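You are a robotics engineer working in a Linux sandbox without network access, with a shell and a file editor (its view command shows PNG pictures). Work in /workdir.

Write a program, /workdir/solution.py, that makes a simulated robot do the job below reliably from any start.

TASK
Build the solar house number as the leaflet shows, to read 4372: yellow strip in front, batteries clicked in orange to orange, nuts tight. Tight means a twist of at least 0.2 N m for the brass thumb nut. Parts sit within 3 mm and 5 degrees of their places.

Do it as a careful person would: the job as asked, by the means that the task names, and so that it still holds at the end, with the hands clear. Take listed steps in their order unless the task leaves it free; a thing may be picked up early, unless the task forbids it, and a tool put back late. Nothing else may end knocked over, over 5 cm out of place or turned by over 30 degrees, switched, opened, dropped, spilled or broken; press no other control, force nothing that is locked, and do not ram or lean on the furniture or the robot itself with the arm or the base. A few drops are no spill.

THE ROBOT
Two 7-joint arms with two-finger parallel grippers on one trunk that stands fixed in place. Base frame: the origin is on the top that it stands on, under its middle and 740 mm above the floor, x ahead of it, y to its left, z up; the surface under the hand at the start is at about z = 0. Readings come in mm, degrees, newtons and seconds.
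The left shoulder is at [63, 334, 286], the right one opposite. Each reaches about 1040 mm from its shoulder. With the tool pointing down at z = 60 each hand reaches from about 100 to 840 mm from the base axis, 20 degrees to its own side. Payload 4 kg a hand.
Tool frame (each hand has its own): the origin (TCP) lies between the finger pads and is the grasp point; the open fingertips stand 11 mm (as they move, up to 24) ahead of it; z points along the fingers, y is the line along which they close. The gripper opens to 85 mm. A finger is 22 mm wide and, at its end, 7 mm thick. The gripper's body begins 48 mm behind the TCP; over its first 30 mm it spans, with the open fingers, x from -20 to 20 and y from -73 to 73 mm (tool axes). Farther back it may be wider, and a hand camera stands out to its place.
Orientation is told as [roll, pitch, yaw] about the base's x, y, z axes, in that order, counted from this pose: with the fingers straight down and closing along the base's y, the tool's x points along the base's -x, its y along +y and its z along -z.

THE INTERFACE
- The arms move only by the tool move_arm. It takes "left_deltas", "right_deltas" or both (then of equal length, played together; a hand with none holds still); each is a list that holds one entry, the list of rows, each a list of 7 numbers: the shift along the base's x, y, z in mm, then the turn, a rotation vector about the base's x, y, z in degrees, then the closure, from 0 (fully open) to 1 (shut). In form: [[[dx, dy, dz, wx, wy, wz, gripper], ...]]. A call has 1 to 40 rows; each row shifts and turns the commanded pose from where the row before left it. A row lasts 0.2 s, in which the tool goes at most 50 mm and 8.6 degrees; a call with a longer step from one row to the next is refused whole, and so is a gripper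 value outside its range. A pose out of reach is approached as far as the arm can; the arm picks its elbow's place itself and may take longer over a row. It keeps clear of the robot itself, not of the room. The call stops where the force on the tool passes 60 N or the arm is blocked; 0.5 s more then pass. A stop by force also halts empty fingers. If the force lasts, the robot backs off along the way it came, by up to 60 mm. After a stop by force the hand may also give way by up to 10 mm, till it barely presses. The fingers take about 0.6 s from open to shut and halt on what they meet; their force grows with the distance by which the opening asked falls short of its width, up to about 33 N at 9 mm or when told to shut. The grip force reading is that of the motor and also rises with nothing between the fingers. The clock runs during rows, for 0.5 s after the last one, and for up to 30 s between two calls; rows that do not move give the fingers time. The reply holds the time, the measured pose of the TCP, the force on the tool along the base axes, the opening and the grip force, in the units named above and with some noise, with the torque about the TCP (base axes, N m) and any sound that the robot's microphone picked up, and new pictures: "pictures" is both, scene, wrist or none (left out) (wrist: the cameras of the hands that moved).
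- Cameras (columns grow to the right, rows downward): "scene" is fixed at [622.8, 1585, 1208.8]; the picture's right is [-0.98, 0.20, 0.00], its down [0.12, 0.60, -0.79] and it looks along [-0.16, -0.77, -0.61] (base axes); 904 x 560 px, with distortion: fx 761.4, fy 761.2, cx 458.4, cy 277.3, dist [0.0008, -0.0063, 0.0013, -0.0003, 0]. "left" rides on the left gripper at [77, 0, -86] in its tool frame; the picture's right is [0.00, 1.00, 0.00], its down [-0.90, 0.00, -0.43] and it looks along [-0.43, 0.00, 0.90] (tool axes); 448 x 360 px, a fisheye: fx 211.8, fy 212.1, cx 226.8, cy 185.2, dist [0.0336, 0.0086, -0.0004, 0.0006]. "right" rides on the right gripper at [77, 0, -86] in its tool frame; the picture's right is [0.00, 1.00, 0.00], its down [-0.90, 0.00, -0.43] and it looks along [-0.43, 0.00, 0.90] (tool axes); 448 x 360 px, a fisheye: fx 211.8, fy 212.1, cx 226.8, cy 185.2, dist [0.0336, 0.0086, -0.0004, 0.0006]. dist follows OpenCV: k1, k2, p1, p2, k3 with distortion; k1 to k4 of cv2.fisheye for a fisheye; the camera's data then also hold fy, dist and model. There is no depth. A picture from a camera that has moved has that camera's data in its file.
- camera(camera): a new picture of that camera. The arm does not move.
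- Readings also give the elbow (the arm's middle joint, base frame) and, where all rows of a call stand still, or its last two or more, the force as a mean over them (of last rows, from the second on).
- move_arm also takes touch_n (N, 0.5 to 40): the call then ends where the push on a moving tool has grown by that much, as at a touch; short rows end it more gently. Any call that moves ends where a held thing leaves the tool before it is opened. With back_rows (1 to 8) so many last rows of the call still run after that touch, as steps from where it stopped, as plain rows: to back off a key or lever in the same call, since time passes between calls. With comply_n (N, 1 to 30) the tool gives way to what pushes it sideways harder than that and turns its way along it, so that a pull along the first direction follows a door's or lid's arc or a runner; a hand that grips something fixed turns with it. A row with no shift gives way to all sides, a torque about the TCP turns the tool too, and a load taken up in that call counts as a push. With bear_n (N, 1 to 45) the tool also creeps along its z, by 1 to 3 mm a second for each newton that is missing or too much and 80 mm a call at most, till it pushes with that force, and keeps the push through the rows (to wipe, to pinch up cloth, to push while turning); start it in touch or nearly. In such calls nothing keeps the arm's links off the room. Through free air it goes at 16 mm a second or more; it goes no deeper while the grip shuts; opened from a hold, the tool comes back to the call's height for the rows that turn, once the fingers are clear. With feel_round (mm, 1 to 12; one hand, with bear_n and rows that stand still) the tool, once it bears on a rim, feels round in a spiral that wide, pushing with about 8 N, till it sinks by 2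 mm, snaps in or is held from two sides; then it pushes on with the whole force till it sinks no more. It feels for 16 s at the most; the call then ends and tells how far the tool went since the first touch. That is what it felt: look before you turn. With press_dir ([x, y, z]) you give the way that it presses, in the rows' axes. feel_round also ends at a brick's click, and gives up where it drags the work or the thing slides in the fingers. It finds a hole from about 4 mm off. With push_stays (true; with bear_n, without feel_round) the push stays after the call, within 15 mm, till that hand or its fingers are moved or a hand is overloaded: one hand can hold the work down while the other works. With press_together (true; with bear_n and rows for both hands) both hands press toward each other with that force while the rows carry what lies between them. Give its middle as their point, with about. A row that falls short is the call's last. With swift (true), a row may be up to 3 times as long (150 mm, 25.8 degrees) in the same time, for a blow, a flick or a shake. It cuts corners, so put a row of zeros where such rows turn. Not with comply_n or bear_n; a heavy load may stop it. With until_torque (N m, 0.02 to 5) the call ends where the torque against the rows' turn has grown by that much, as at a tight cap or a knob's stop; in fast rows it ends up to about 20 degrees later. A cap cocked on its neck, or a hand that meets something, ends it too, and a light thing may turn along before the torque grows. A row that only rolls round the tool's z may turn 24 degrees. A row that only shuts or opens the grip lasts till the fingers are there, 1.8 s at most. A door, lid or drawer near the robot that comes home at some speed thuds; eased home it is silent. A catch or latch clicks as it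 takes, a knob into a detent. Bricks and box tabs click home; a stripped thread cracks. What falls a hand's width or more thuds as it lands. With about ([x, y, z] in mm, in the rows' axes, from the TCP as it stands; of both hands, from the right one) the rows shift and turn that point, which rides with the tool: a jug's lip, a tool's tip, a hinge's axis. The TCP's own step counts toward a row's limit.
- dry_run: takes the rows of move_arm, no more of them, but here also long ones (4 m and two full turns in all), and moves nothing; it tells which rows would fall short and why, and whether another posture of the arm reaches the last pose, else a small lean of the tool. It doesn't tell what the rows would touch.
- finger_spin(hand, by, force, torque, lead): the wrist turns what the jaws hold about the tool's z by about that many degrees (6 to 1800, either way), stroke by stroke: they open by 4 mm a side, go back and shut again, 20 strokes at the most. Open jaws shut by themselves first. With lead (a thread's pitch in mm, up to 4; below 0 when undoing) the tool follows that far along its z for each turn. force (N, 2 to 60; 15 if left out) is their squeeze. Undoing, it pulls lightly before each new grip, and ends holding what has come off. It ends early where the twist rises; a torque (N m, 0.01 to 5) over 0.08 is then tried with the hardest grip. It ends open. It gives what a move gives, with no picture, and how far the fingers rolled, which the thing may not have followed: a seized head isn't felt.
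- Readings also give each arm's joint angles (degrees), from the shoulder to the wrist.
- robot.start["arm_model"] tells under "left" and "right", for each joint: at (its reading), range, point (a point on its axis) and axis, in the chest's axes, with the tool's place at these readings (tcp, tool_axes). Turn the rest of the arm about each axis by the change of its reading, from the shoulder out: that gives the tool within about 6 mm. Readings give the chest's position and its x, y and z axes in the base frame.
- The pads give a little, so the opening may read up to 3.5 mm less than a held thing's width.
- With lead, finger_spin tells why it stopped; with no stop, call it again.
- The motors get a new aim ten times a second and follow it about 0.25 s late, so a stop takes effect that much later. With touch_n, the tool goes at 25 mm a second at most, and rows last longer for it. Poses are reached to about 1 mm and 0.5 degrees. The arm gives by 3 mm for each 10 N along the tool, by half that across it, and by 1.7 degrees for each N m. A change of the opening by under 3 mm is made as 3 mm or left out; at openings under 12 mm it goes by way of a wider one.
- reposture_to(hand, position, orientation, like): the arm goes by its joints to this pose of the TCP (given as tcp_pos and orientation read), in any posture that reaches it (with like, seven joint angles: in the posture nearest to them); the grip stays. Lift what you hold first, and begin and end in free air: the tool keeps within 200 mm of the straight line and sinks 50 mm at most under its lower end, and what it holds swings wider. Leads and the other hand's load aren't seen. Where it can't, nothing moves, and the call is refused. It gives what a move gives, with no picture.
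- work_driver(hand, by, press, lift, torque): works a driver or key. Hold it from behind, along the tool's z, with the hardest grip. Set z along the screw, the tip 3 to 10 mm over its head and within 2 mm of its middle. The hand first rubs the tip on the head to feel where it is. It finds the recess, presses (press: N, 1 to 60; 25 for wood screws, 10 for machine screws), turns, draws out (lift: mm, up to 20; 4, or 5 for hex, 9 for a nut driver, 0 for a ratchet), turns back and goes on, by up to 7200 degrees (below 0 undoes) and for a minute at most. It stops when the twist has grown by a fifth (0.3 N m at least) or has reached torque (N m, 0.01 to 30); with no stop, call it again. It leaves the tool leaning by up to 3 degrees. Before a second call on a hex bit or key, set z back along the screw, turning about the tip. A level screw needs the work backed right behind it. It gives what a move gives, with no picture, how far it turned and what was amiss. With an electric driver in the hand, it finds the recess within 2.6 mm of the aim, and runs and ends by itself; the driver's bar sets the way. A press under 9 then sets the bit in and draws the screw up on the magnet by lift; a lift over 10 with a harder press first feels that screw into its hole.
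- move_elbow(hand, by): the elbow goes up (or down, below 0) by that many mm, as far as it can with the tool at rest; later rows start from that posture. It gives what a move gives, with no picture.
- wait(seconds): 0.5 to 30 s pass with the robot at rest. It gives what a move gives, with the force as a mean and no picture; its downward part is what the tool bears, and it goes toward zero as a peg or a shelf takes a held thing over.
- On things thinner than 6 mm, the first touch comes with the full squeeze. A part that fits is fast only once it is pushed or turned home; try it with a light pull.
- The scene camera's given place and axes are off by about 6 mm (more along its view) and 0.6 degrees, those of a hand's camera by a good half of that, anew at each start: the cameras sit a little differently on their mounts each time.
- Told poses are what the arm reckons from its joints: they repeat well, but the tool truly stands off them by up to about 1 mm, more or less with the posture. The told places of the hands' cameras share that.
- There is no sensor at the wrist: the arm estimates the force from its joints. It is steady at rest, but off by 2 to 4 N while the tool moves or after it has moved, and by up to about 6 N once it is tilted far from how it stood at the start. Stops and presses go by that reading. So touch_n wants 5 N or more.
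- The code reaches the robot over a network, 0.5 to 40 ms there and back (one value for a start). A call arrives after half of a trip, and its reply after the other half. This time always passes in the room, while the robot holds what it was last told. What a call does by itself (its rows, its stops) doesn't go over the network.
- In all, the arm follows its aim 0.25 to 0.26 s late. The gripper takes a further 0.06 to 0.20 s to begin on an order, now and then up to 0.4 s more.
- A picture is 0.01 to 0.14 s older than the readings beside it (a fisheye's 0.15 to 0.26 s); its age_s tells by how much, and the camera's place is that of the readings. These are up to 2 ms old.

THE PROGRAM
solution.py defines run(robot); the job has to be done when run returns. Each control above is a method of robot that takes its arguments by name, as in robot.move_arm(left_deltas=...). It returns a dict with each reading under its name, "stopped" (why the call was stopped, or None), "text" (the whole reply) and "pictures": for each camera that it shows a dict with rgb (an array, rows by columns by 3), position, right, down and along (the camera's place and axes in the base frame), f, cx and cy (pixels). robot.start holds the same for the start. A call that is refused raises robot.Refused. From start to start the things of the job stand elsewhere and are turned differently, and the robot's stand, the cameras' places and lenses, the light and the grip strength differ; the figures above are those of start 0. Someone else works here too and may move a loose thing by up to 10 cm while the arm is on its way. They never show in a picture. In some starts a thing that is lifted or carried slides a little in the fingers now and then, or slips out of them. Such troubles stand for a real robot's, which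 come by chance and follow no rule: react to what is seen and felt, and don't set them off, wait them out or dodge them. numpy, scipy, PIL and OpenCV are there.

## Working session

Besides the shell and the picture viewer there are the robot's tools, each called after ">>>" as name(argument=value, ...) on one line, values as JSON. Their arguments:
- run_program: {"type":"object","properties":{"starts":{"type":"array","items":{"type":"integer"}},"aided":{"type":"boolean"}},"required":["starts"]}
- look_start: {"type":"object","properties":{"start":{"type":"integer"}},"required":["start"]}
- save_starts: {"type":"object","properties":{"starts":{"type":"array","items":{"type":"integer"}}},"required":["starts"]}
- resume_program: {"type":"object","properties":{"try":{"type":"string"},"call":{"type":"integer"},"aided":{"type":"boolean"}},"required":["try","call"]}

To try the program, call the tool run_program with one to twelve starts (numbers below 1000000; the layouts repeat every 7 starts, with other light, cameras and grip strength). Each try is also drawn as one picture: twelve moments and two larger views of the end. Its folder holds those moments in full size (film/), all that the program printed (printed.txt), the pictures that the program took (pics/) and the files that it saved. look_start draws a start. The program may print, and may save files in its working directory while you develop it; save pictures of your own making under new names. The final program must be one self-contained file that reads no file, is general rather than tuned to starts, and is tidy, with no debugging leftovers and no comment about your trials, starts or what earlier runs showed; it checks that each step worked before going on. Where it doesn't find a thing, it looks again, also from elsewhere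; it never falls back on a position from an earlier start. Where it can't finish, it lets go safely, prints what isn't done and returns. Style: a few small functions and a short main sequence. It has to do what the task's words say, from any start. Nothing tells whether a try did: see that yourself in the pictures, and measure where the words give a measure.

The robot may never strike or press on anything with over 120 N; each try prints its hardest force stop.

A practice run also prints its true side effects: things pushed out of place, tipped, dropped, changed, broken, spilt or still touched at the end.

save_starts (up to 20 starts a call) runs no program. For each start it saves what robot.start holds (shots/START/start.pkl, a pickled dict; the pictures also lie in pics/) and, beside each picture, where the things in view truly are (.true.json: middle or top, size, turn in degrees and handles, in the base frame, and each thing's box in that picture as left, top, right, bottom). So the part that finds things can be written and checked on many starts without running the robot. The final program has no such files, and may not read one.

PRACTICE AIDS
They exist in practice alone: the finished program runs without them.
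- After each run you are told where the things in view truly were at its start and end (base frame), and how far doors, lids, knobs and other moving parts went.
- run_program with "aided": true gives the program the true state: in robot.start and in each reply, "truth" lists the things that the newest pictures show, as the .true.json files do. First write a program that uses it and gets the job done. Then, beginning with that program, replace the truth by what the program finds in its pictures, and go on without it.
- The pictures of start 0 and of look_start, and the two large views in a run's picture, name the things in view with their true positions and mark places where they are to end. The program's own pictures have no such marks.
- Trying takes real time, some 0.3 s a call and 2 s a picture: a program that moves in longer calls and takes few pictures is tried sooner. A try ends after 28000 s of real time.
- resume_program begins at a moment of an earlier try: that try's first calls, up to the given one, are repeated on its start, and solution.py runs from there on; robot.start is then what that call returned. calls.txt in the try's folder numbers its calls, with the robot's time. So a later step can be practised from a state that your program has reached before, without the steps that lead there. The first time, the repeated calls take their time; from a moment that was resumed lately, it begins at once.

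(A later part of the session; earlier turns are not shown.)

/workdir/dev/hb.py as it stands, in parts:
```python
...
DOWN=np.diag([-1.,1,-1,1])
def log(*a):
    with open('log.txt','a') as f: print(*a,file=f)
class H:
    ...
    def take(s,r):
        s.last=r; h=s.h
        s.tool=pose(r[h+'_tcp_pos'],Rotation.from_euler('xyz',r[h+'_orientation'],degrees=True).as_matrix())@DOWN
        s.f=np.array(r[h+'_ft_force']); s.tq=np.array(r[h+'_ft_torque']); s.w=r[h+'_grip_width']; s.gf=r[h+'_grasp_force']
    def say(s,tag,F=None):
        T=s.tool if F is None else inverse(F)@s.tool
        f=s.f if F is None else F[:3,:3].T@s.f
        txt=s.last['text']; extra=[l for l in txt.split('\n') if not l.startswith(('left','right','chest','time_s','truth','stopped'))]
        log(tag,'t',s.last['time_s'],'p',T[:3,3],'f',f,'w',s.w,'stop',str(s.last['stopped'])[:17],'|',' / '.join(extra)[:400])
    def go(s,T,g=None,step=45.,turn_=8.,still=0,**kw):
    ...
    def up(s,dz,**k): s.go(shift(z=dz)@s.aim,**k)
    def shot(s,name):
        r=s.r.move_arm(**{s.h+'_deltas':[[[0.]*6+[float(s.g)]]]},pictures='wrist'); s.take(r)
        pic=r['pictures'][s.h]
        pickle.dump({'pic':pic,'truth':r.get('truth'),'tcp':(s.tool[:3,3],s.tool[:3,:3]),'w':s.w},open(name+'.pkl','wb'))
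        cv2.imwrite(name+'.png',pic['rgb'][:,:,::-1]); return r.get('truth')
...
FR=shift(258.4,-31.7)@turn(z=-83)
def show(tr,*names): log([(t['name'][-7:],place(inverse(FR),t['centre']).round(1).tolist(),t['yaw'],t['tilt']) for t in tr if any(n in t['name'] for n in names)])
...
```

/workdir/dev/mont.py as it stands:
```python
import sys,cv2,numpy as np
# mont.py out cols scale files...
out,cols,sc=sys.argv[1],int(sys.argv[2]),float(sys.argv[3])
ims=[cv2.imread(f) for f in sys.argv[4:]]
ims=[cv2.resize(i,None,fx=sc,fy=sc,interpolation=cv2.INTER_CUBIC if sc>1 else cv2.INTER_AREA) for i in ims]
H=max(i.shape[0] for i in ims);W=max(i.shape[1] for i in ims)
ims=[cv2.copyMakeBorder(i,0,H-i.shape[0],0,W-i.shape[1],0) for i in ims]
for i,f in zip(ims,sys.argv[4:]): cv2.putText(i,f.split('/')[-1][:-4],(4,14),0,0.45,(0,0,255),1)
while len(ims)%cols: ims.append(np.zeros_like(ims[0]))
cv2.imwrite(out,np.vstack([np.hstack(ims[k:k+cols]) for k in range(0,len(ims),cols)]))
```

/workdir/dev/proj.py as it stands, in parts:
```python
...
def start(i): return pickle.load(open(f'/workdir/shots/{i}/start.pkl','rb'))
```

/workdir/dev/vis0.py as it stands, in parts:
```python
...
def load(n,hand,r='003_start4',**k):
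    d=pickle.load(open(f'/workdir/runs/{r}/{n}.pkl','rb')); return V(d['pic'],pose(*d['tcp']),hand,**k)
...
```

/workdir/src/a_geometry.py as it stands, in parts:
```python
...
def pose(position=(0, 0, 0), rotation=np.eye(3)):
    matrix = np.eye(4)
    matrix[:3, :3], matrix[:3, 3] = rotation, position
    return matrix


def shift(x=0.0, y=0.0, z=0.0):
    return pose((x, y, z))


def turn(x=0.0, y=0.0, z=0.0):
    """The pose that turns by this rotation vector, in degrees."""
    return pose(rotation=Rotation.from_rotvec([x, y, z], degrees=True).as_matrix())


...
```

View /workdir/v/a.png

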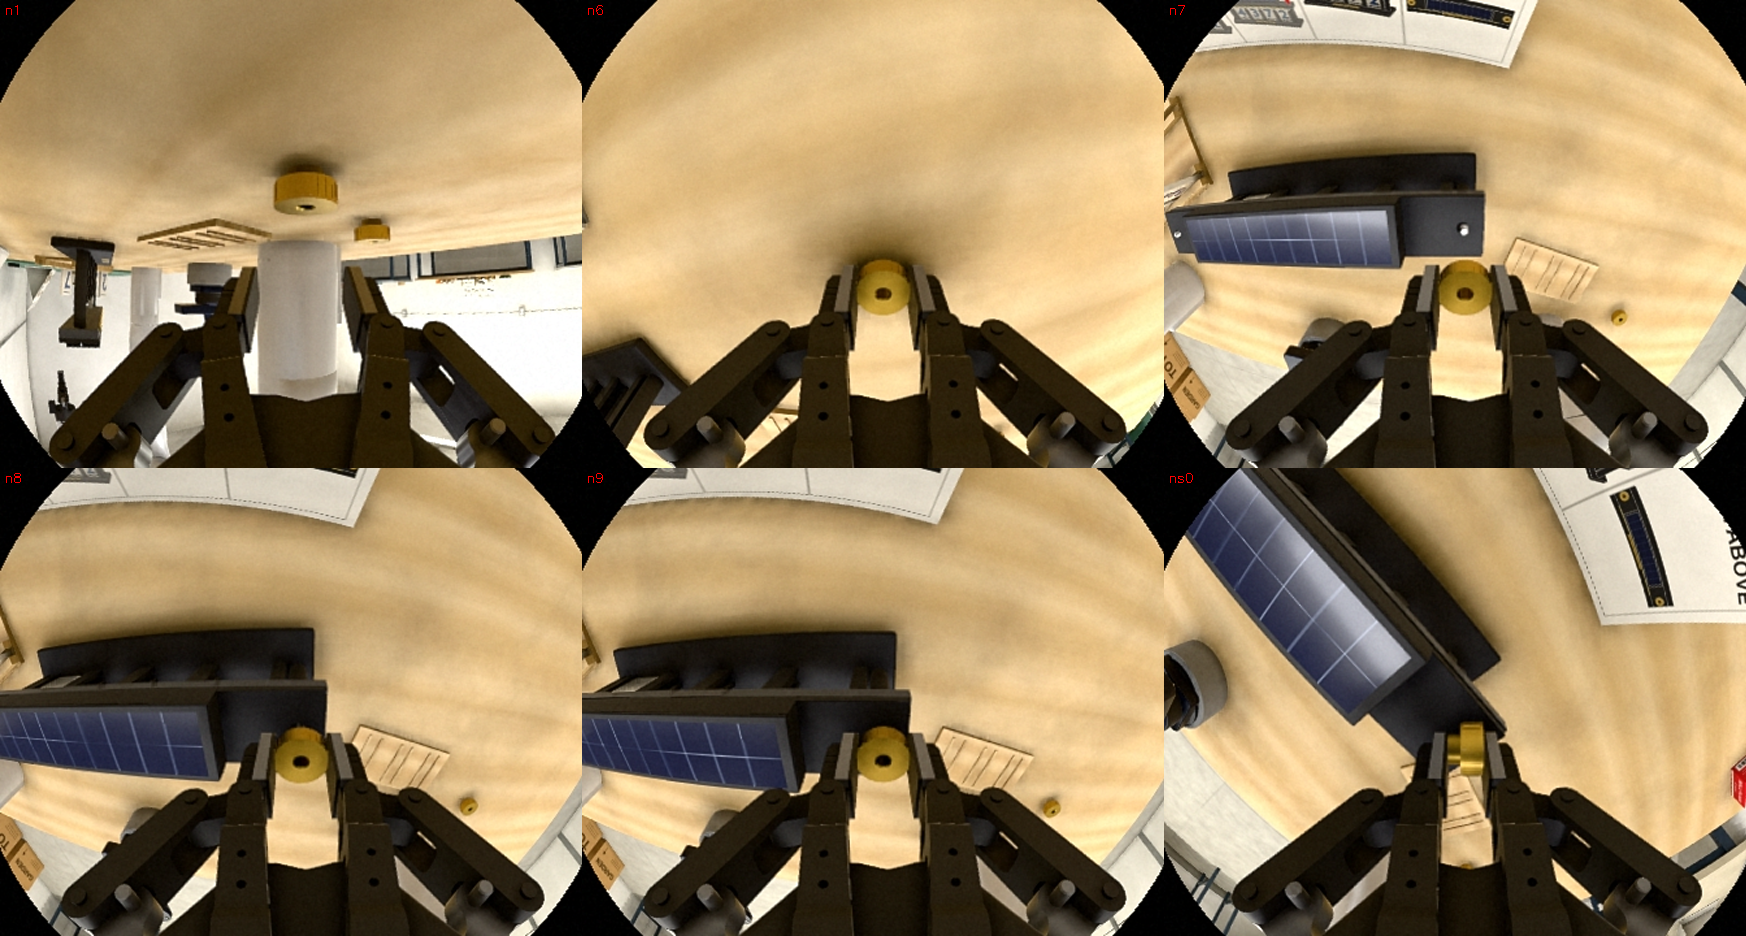

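```bash
cd /workdir; cat > dev/p6.py <<'EOF'
def run(robot):
    R=H(robot,'right',1)
    def G(lean,z): return shift(z=z)@turn(y=lean)@shift(z=23.5)@turn(z=180)@DOWN
    S=FR@shift(150,0,122)@turn(z=90); SS=S@pose(G(0,5)[:3,3])
    def rows(r,**k):
        R.take(robot.move_arm(right_deltas=[r],**k)); R.aim=R.tool
    def st(tag):
        R.say(tag,SS); log('      q7',R.last['right_joint angles'][6],'tq',R.tq); tr=R.shot(tag); show([t for t in tr if t['centre'][2]>50],'nut','frame')
    R.up(8); R.go(S@turn(z=90)@G(0,20)); R.go(S@turn(z=120)@G(0,20)); R.go(S@turn(z=120)@G(0,14));  st('a0')
    rows([[0,0,0,0,0,0,1]]*10,bear_n=6); st('a1')
    rows([[0,0,0,0,0,0,1]]*5,bear_n=10,feel_round=3); st('a2')
    for k in range(5):
        rows([[0,0,0,0,0,-12,1]]*5,bear_n=8,until_torque=.4); st(f'b{k}')
    R.go(shift(z=5)@R.aim,step=1,touch_n=7); st('pull')
EOF
cat src/a_geometry.py src/c_arm.py dev/hb.py dev/model4.py dev/p6.py > solution.py
```

```text
(no output)
```

>>> resume_program(try="013_start4", call=347, aided=true)

```text
start 4: the program ran to its end; ended at 484 s after 21 calls; force stops 0; side effects: sign nut1 is still touched; picture: runs/014_start4/film.png
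truly, at the start (base frame, mm): house number frame middle [258.0, -32.0, 65.0], turned -83.0 degrees; number four tile middle [340.0, 306.0, 53.0], turned -64.0 degrees; number three tile middle [258.0, 224.0, 53.0], turned -64.0 degrees; number seven tile middle [304.0, 378.0, 53.0], turned -64.0 degrees; number two tile middle [189.0, 363.0, 53.0], turned -64.0 degrees; lamp rail middle [122.0, -38.0, 11.0], turned -102.0 degrees; solar panel hood middle [363.0, -407.0, 12.0], turned -113.0 degrees; solar light battery middle [185.0, -269.0, 13.0], turned -12.0 degrees; solar light battery middle [176.0, -310.0, 13.0], turned 168.0 degrees; solar light battery middle [168.0, -351.0, 13.0], turned -12.0 degrees; brass thumb nut middle [109.0, -456.0, 8.0], turned -107.0 degrees; brass thumb nut middle [208.0, -479.0, 8.0], turned -67.0 degrees; leaflet middle [526.0, -11.0, 133.0], turned -95.0 degrees; number five tile middle [224.0, 293.0, 53.0], turned -64.0 degrees; cell rest middle [176.0, -310.0, 4.0], turned -102.0 degrees; grooved tile rack middle [273.0, 318.0, 11.0], turned -64.0 degrees
truly, at the end (base frame, mm): house number frame middle [255.0, -34.0, 67.0], turned -83.0 degrees; number four tile middle [243.0, 66.0, 60.0], turned -83.0 degrees; number three tile middle [258.0, 224.0, 53.0], turned -64.0 degrees; number seven tile middle [304.0, 378.0, 53.0], turned -64.0 degrees; number two tile middle [189.0, 363.0, 53.0], turned -64.0 degrees; lamp rail middle [255.0, -35.0, 119.0], turned -83.0 degrees; solar panel hood middle [255.0, -33.0, 132.0], turned -83.0 degrees; brass thumb nut middle [109.0, -456.0, 8.0], turned -107.0 degrees; brass thumb nut middle [273.0, -182.0, 140.0], turned 172.0 degrees; cell rest middle [176.0, -311.0,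 4.0], turned -102.0 degrees; leaflet middle [526.0, -11.0, 133.0], turned -95.0 degrees; number five tile middle [224.0, 293.0, 53.0], turned -64.0 degrees; grooved tile rack middle [273.0, 318.0, 11.0], turned -64.0 degrees
```

```bash
cd /workdir; cat runs/014_start4/log.txt | cut -c1-420
```

```text
a0 t 456.1 p [ 0.22 -0.04  9.5 ] f [ 0.51 -2.38 -1.5 ] w 25.3 stop None | 
      q7 70.5 tq [ 0.35  0.15 -0.07]
[('r frame', [-1.0, -2.3, 65.0], -84.0, 0), ('umb nut', [150.5, 0.3, 138.0], 112.0, 1)]
a1 t 459.4 p [ 0.41 -0.07  8.1 ] f [-0.39 -2.37  5.7 ] w 25.3 stop None | 
      q7 70.1 tq [ 0.24  0.24 -0.07]
[('r frame', [-1.0, -2.3, 65.0], -84.0, 0), ('umb nut', [150.5, 0.3, 137.0], 112.0, 0)]
a2 t 466.9 p [-2.82 -0.98  6.7 ] f [ 3.24 -3.12 -0.5 ] w 25.3 stop stopped in row 5  | the right tool went since the first touch: [-3.0, -1.3, -1.5]
      q7 71.6 tq [ 0.09  0.11 -0.04]
[('r frame', [-1.0, -2.3, 65.0], -84.0, 0), ('umb nut', [149.0, -3.6, 136.0], 112.0, 0)]
b0 t 469.8 p [-3.9  -0.75  6.2 ] f [ 0.1  -2.43  6.8 ] w 25.3 stop None | 
      q7 19.8 tq [-0.16  0.24  0.04]
[('r frame', [-1.0, -2.3, 65.0], -84.0, 0), ('umb nut', [149.0, -3.6, 136.0], 52.0, 0)]
b1 t 472.6 p [-4.66  0.45  5.7 ] f [-2.73 -0.87  9.8 ] w 25.3 stop None | 
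      q7 -36.7 tq [0.07 0.26 0.01]
[('r frame', [-1.0, -2.3, 65.0], -84.0, 0), ('umb nut', [149.0, -3.6, 136.0], -8.0, 0)]
b2 t 475.4 p [-3.83  1.46  5.7 ] f [-3.    0.97  4.8 ] w 25.3 stop None | 
      q7 -93.9 tq [ 0.55  0.24 -0.05]
[('r frame', [-1.0, -2.3, 65.0], -84.0, 0), ('umb nut', [149.0, -3.6, 136.0], -67.0, 0)]
b3 t 478.3 p [-2.64  1.31  5.2 ] f [-1.72  2.43  6.3 ] w 25.3 stop None | 
      q7 -150.3 tq [ 0.12 -0.11  0.17]
[('r frame', [-1.0, -2.3, 65.0], -84.0, 0), ('umb nut', [149.0, -3.6, 136.0], -128.0, 0)]
b4 t 481.4 p [-4.84 -1.04  9.  ] f [ -0.09  -3.21 -14.6 ] w 25.3 stop None | 
      q7 -175.6 tq [ 0.1   0.01 -0.02]
[('r frame', [1.9, -3.7, 67.0], -83.0, 1), ('umb nut', [150.8, -4.8, 141.0], 172.0, 1)]
pull t 483.5 p [-3.74 -1.07  8.4 ] f [  0.02  -5.54 -11.5 ] w 25.3 stop stopped in row 4  | 
      q7 -170.9 tq [-0.02 -0.01  0.02]
[('r frame', [1.9, -3.7, 67.0], -83.0, 1), ('umb nut', [151.0, -3.8, 140.0], 172.0, 1)]
```

```bash
cd /workdir; tail -22 runs/014_start4/calls.txt | tr '\n' ';'; cat > dev/p7.py <<'EOF'
def run(robot):
    R=H(robot,'right',1)
    def G(lean,z): return shift(z=z)@turn(y=lean)@shift(z=23.5)@turn(z=180)@DOWN
    S=FR@shift(150,0,122)@turn(z=90); SS=S@pose(G(0,5)[:3,3])
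    def st(tag):
        R.say(tag,SS); log('      q7',R.last['right_joint angles'][6],'tq',R.tq,R.last['stopped']); tr=R.shot(tag); show([t for t in tr if t['centre'][2]>50],'nut','frame','hood')
    for k,by in enumerate((360,1800,1800)):
        R.take(robot.finger_spin(hand='right',by=by,force=15,torque=.35,lead=1.0)); R.aim=R.tool; R.g=1-R.w/85; st(f's{k}')
EOF
cat src/a_geometry.py src/c_arm.py dev/hb.py dev/model4.py dev/p7.py > solution.py
```

```text
347 450.2 s move_arm;348 450.9 s move_arm;349 454.0 s move_arm;350 455.4 s move_arm;351 456.1 s move_arm;352 456.8 s move_arm;353 459.4 s move_arm;354 460.1 s move_arm;355 466.9 s move_arm;356 467.6 s move_arm;357 469.8 s move_arm;358 470.5 s move_arm;359 472.6 s move_arm;360 473.3 s move_arm;361 475.4 s move_arm;362 476.2 s move_arm;363 478.3 s move_arm;364 479.1 s move_arm;365 481.4 s move_arm;366 482.1 s move_arm;367 483.5 s move_arm;368 484.2 s move_arm;
```

>>> resume_program(try="014_start4", call=360, aided=true)

```text
start 4: the program ran to its end; ended at 638 s after 6 calls; force stops 0; side effects: none; picture: runs/015_start4/film.png
truly, at the start (base frame, mm): house number frame middle [258.0, -32.0, 65.0], turned -83.0 degrees; number four tile middle [340.0, 306.0, 53.0], turned -64.0 degrees; number three tile middle [258.0, 224.0, 53.0], turned -64.0 degrees; number seven tile middle [304.0, 378.0, 53.0], turned -64.0 degrees; number two tile middle [189.0, 363.0, 53.0], turned -64.0 degrees; lamp rail middle [122.0, -38.0, 11.0], turned -102.0 degrees; solar panel hood middle [363.0, -407.0, 12.0], turned -113.0 degrees; solar light battery middle [185.0, -269.0, 13.0], turned -12.0 degrees; solar light battery middle [176.0, -310.0, 13.0], turned 168.0 degrees; solar light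 battery middle [168.0, -351.0, 13.0], turned -12.0 degrees; brass thumb nut middle [109.0, -456.0, 8.0], turned -107.0 degrees; brass thumb nut middle [208.0, -479.0, 8.0], turned -67.0 degrees; leaflet middle [526.0, -11.0, 133.0], turned -95.0 degrees; number five tile middle [224.0, 293.0, 53.0], turned -64.0 degrees; cell rest middle [176.0, -310.0, 4.0], turned -102.0 degrees; grooved tile rack middle [273.0, 318.0, 11.0], turned -64.0 degrees
truly, at the end (base frame, mm): house number frame middle [256.0, -31.0, 65.0], turned -84.0 degrees; number four tile middle [245.0, 70.0, 59.0], turned -83.0 degrees; number three tile middle [258.0, 224.0, 53.0], turned -64.0 degrees; number seven tile middle [304.0, 378.0, 53.0], turned -64.0 degrees; number two tile middle [189.0, 363.0, 53.0], turned -64.0 degrees; lamp rail middle [256.0, -32.0, 117.0], turned -84.0 degrees; solar panel hood middle [257.0, -31.0, 129.0], turned -83.0 degrees; brass thumb nut middle [109.0, -456.0, 8.0], turned -107.0 degrees; brass thumb nut middle [273.0, -180.0, 131.0], turned -43.0 degrees; cell rest middle [176.0, -311.0, 4.0], turned -102.0 degrees; leaflet middle [526.0, -11.0, 133.0], turned -95.0 degrees; number five tile middle [224.0, 293.0, 53.0], turned -64.0 degrees; grooved tile rack middle [273.0, 318.0, 11.0], turned -64.0 degrees
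```

```bash
cd /workdir; cat runs/015_start4/log.txt | cut -c1-420; r=runs/015_start4; python3 dev/mont.py v/a.png 3 1.1 $r/s0.png $r/s1.png $r/s2.png
```

```text
s0 t 505.5 p [-3.56  0.42  9.2 ] f [-0.11 -0.09 -0.8 ] w 38.4 stop None | fingers rolled: 360.0 / strokes: 4
      q7 -33.5 tq [ 0.06 -0.06 -0.03] None
[('r frame', [-1.0, -2.3, 65.0], -84.0, 0), ('el hood', [-0.9, -1.3, 130.0], -83.0, 0), ('umb nut', [149.0, -3.6, 135.0], -7.0, 0)]
s1 t 567.8 p [-3.19  0.98  6.1 ] f [ 0.4  -0.85 -3.2 ] w 38.4 stop None | fingers rolled: 850.0 / strokes: 6
      q7 -160.0 tq [ 0.07 -0.03 -0.04] None
[('r frame', [-1.0, -2.3, 65.0], -84.0, 0), ('el hood', [-0.9, -1.3, 130.0], -83.0, 0), ('umb nut', [149.0, -3.6, 133.0], -138.0, 0)]
s2 t 637.6 p [-3.71  0.84  3.8 ] f [ 1.42 -1.58 -1.2 ] w 38.7 stop None | fingers rolled: 680.0 / strokes: 6
      q7 -121.4 tq [0.35 0.22 0.08] None
[('r frame', [-1.0, -2.3, 65.0], -84.0, 0), ('el hood', [-0.9, -1.3, 129.0], -83.0, 0), ('umb nut', [149.0, -3.6, 131.0], -43.0, 0)]
```

View /workdir/v/a.png

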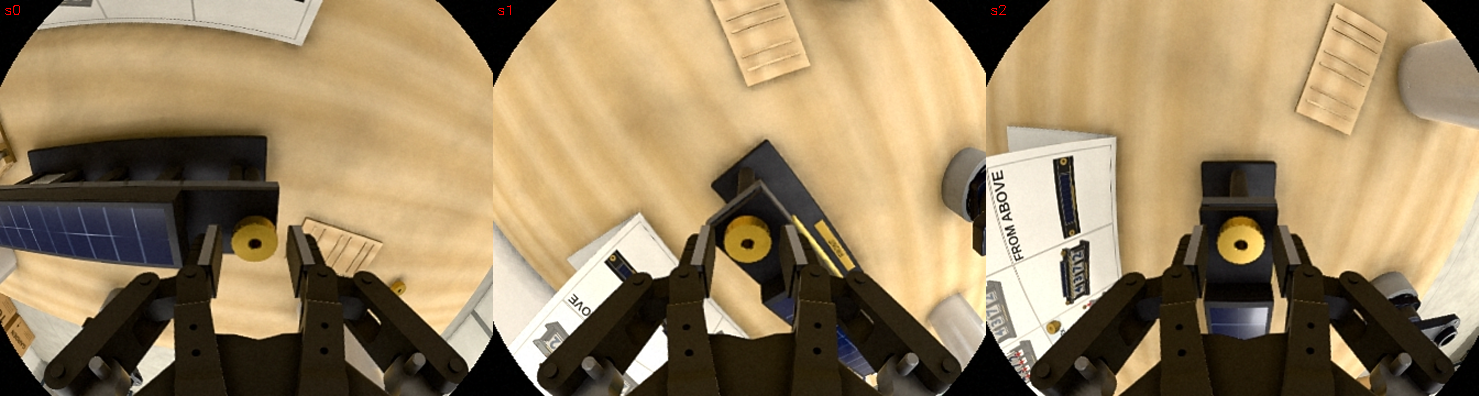

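```bash
cd /workdir; for r in 008 009 010 011 012 013 014 015; do d=runs/${r}_start4; echo $r $(stat -c '%y' $d/solution.py | cut -c12-19) first $(ls -tr $d/*.pkl | head -1 | xargs stat -c '%y' | cut -c12-19) end $(stat -c '%y' $d/film.png | cut -c12-19) $(tail -1 $d/calls.txt) pics $(ls $d/pics/*.png | wc -l); done; ls -l --time-style=full-iso dev/p*.py | awk '{print $7,$9}' | cut -c1-8,19-; python3 - <<'EOF'
import pickle
d=pickle.load(open('/workdir/runs/015_start4/s2.pkl','rb')); print(d['truth'][0])
EOF
```

```text
008 09:46:08 first 09:46:31 end 00:00:00 77 90.8 s move_arm pics 20
009 09:53:02 first 10:00:15 end 00:00:00 166 223.4 s move_arm pics 22
010 10:13:54 first 10:14:39 end 00:00:00 152 183.9 s move_arm pics 22
011 10:25:38 first 10:34:06 end 00:00:00 187 241.4 s move_arm pics 8
012 10:38:30 first 10:42:12 end 00:00:00 298 398.1 s move_arm pics 19
013 10:56:50 first 11:14:46 end 00:00:00 351 494.2 s move_arm pics 13
014 11:30:09 first 11:36:40 end 00:00:00 368 484.2 s move_arm pics 10
015 11:44:53 first 11:52:28 end 00:00:00 366 638.3 s move_arm pics 4
09:45:34 dev/p1.py
10:13:15 dev/p2.py
10:25:07 dev/p3.py
10:38:03 dev/p4.py
10:56:12 dev/p5.py
11:28:25 dev/p6.py
11:44:14 dev/p7.py
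09:23:53 dev/proj.py
{'name': 'house number frame', 'centre': [256.0, -31.0, 65.0], 'size': [330.0, 80.0, 129.0], 'yaw': -84.0, 'tilt': 0, 'foot_top_z': [0.0, 129.0]}
```

```bash
cd /workdir; python3 - <<'EOF'
import cv2,numpy as np
def crop(f,x,y,w,h,s):
    im=cv2.imread('runs/'+f+'.png')[y:y+h,x:x+w]
    return cv2.resize((255*(im/255)**.7).astype(np.uint8),None,fx=s,fy=s,interpolation=cv2.INTER_CUBIC)
a=np.hstack([crop('010_start4/r2',160,90,150,100,4),crop('011_start4/b02',150,170,150,100,4),crop('013_start4/n1',160,100,150,100,4)])
b=np.hstack([crop('010_start4/r1',130,195,150,100,4),crop('008_start4/t3',160,195,150,100,4),crop('013_start4/ns0',160,175,150,100,4)])
c=np.hstack([crop('008_start4/post1',90,215,150,100,4),crop('008_start4/t0',150,80,150,100,4),crop('012_start4/b24',160,40,150,100,4)])
cv2.imwrite('v/a.png',np.vstack([a,b,c]))
import pickle
s=pickle.load(open('shots/4/start.pkl','rb'))
print(s['arm_model']['left']['range'],s['arm_model']['right']['range'])
p=s['pictures']['left']; print({k:v for k,v in p.items() if k!='rgb'})
EOF
```

```text
[[-175.0, 175.0], [-126.0, 126.0], [-175.0, 175.0], [2.0, 145.0], [-175.0, 175.0], [-117.0, 117.0], [-175.0, 175.0]] [[-175.0, 175.0], [-126.0, 126.0], [-175.0, 175.0], [2.0, 145.0], [-175.0, 175.0], [-117.0, 117.0], [-175.0, 175.0]]
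{'position': array([298.5,  27.1, 353.2]), 'right': array([ 0.0017,  1.    , -0.0014]), 'down': array([ 0.9026, -0.001 ,  0.4304]), 'along': array([ 0.4304, -0.002 , -0.9026]), 'f': 211.8, 'cx': 226.8, 'cy': 185.2, 'fy': 212.1, 'dist': array([ 0.0336,  0.0086, -0.0004,  0.0006]), 'model': 'fisheye', 'age_s': 0.231}
```

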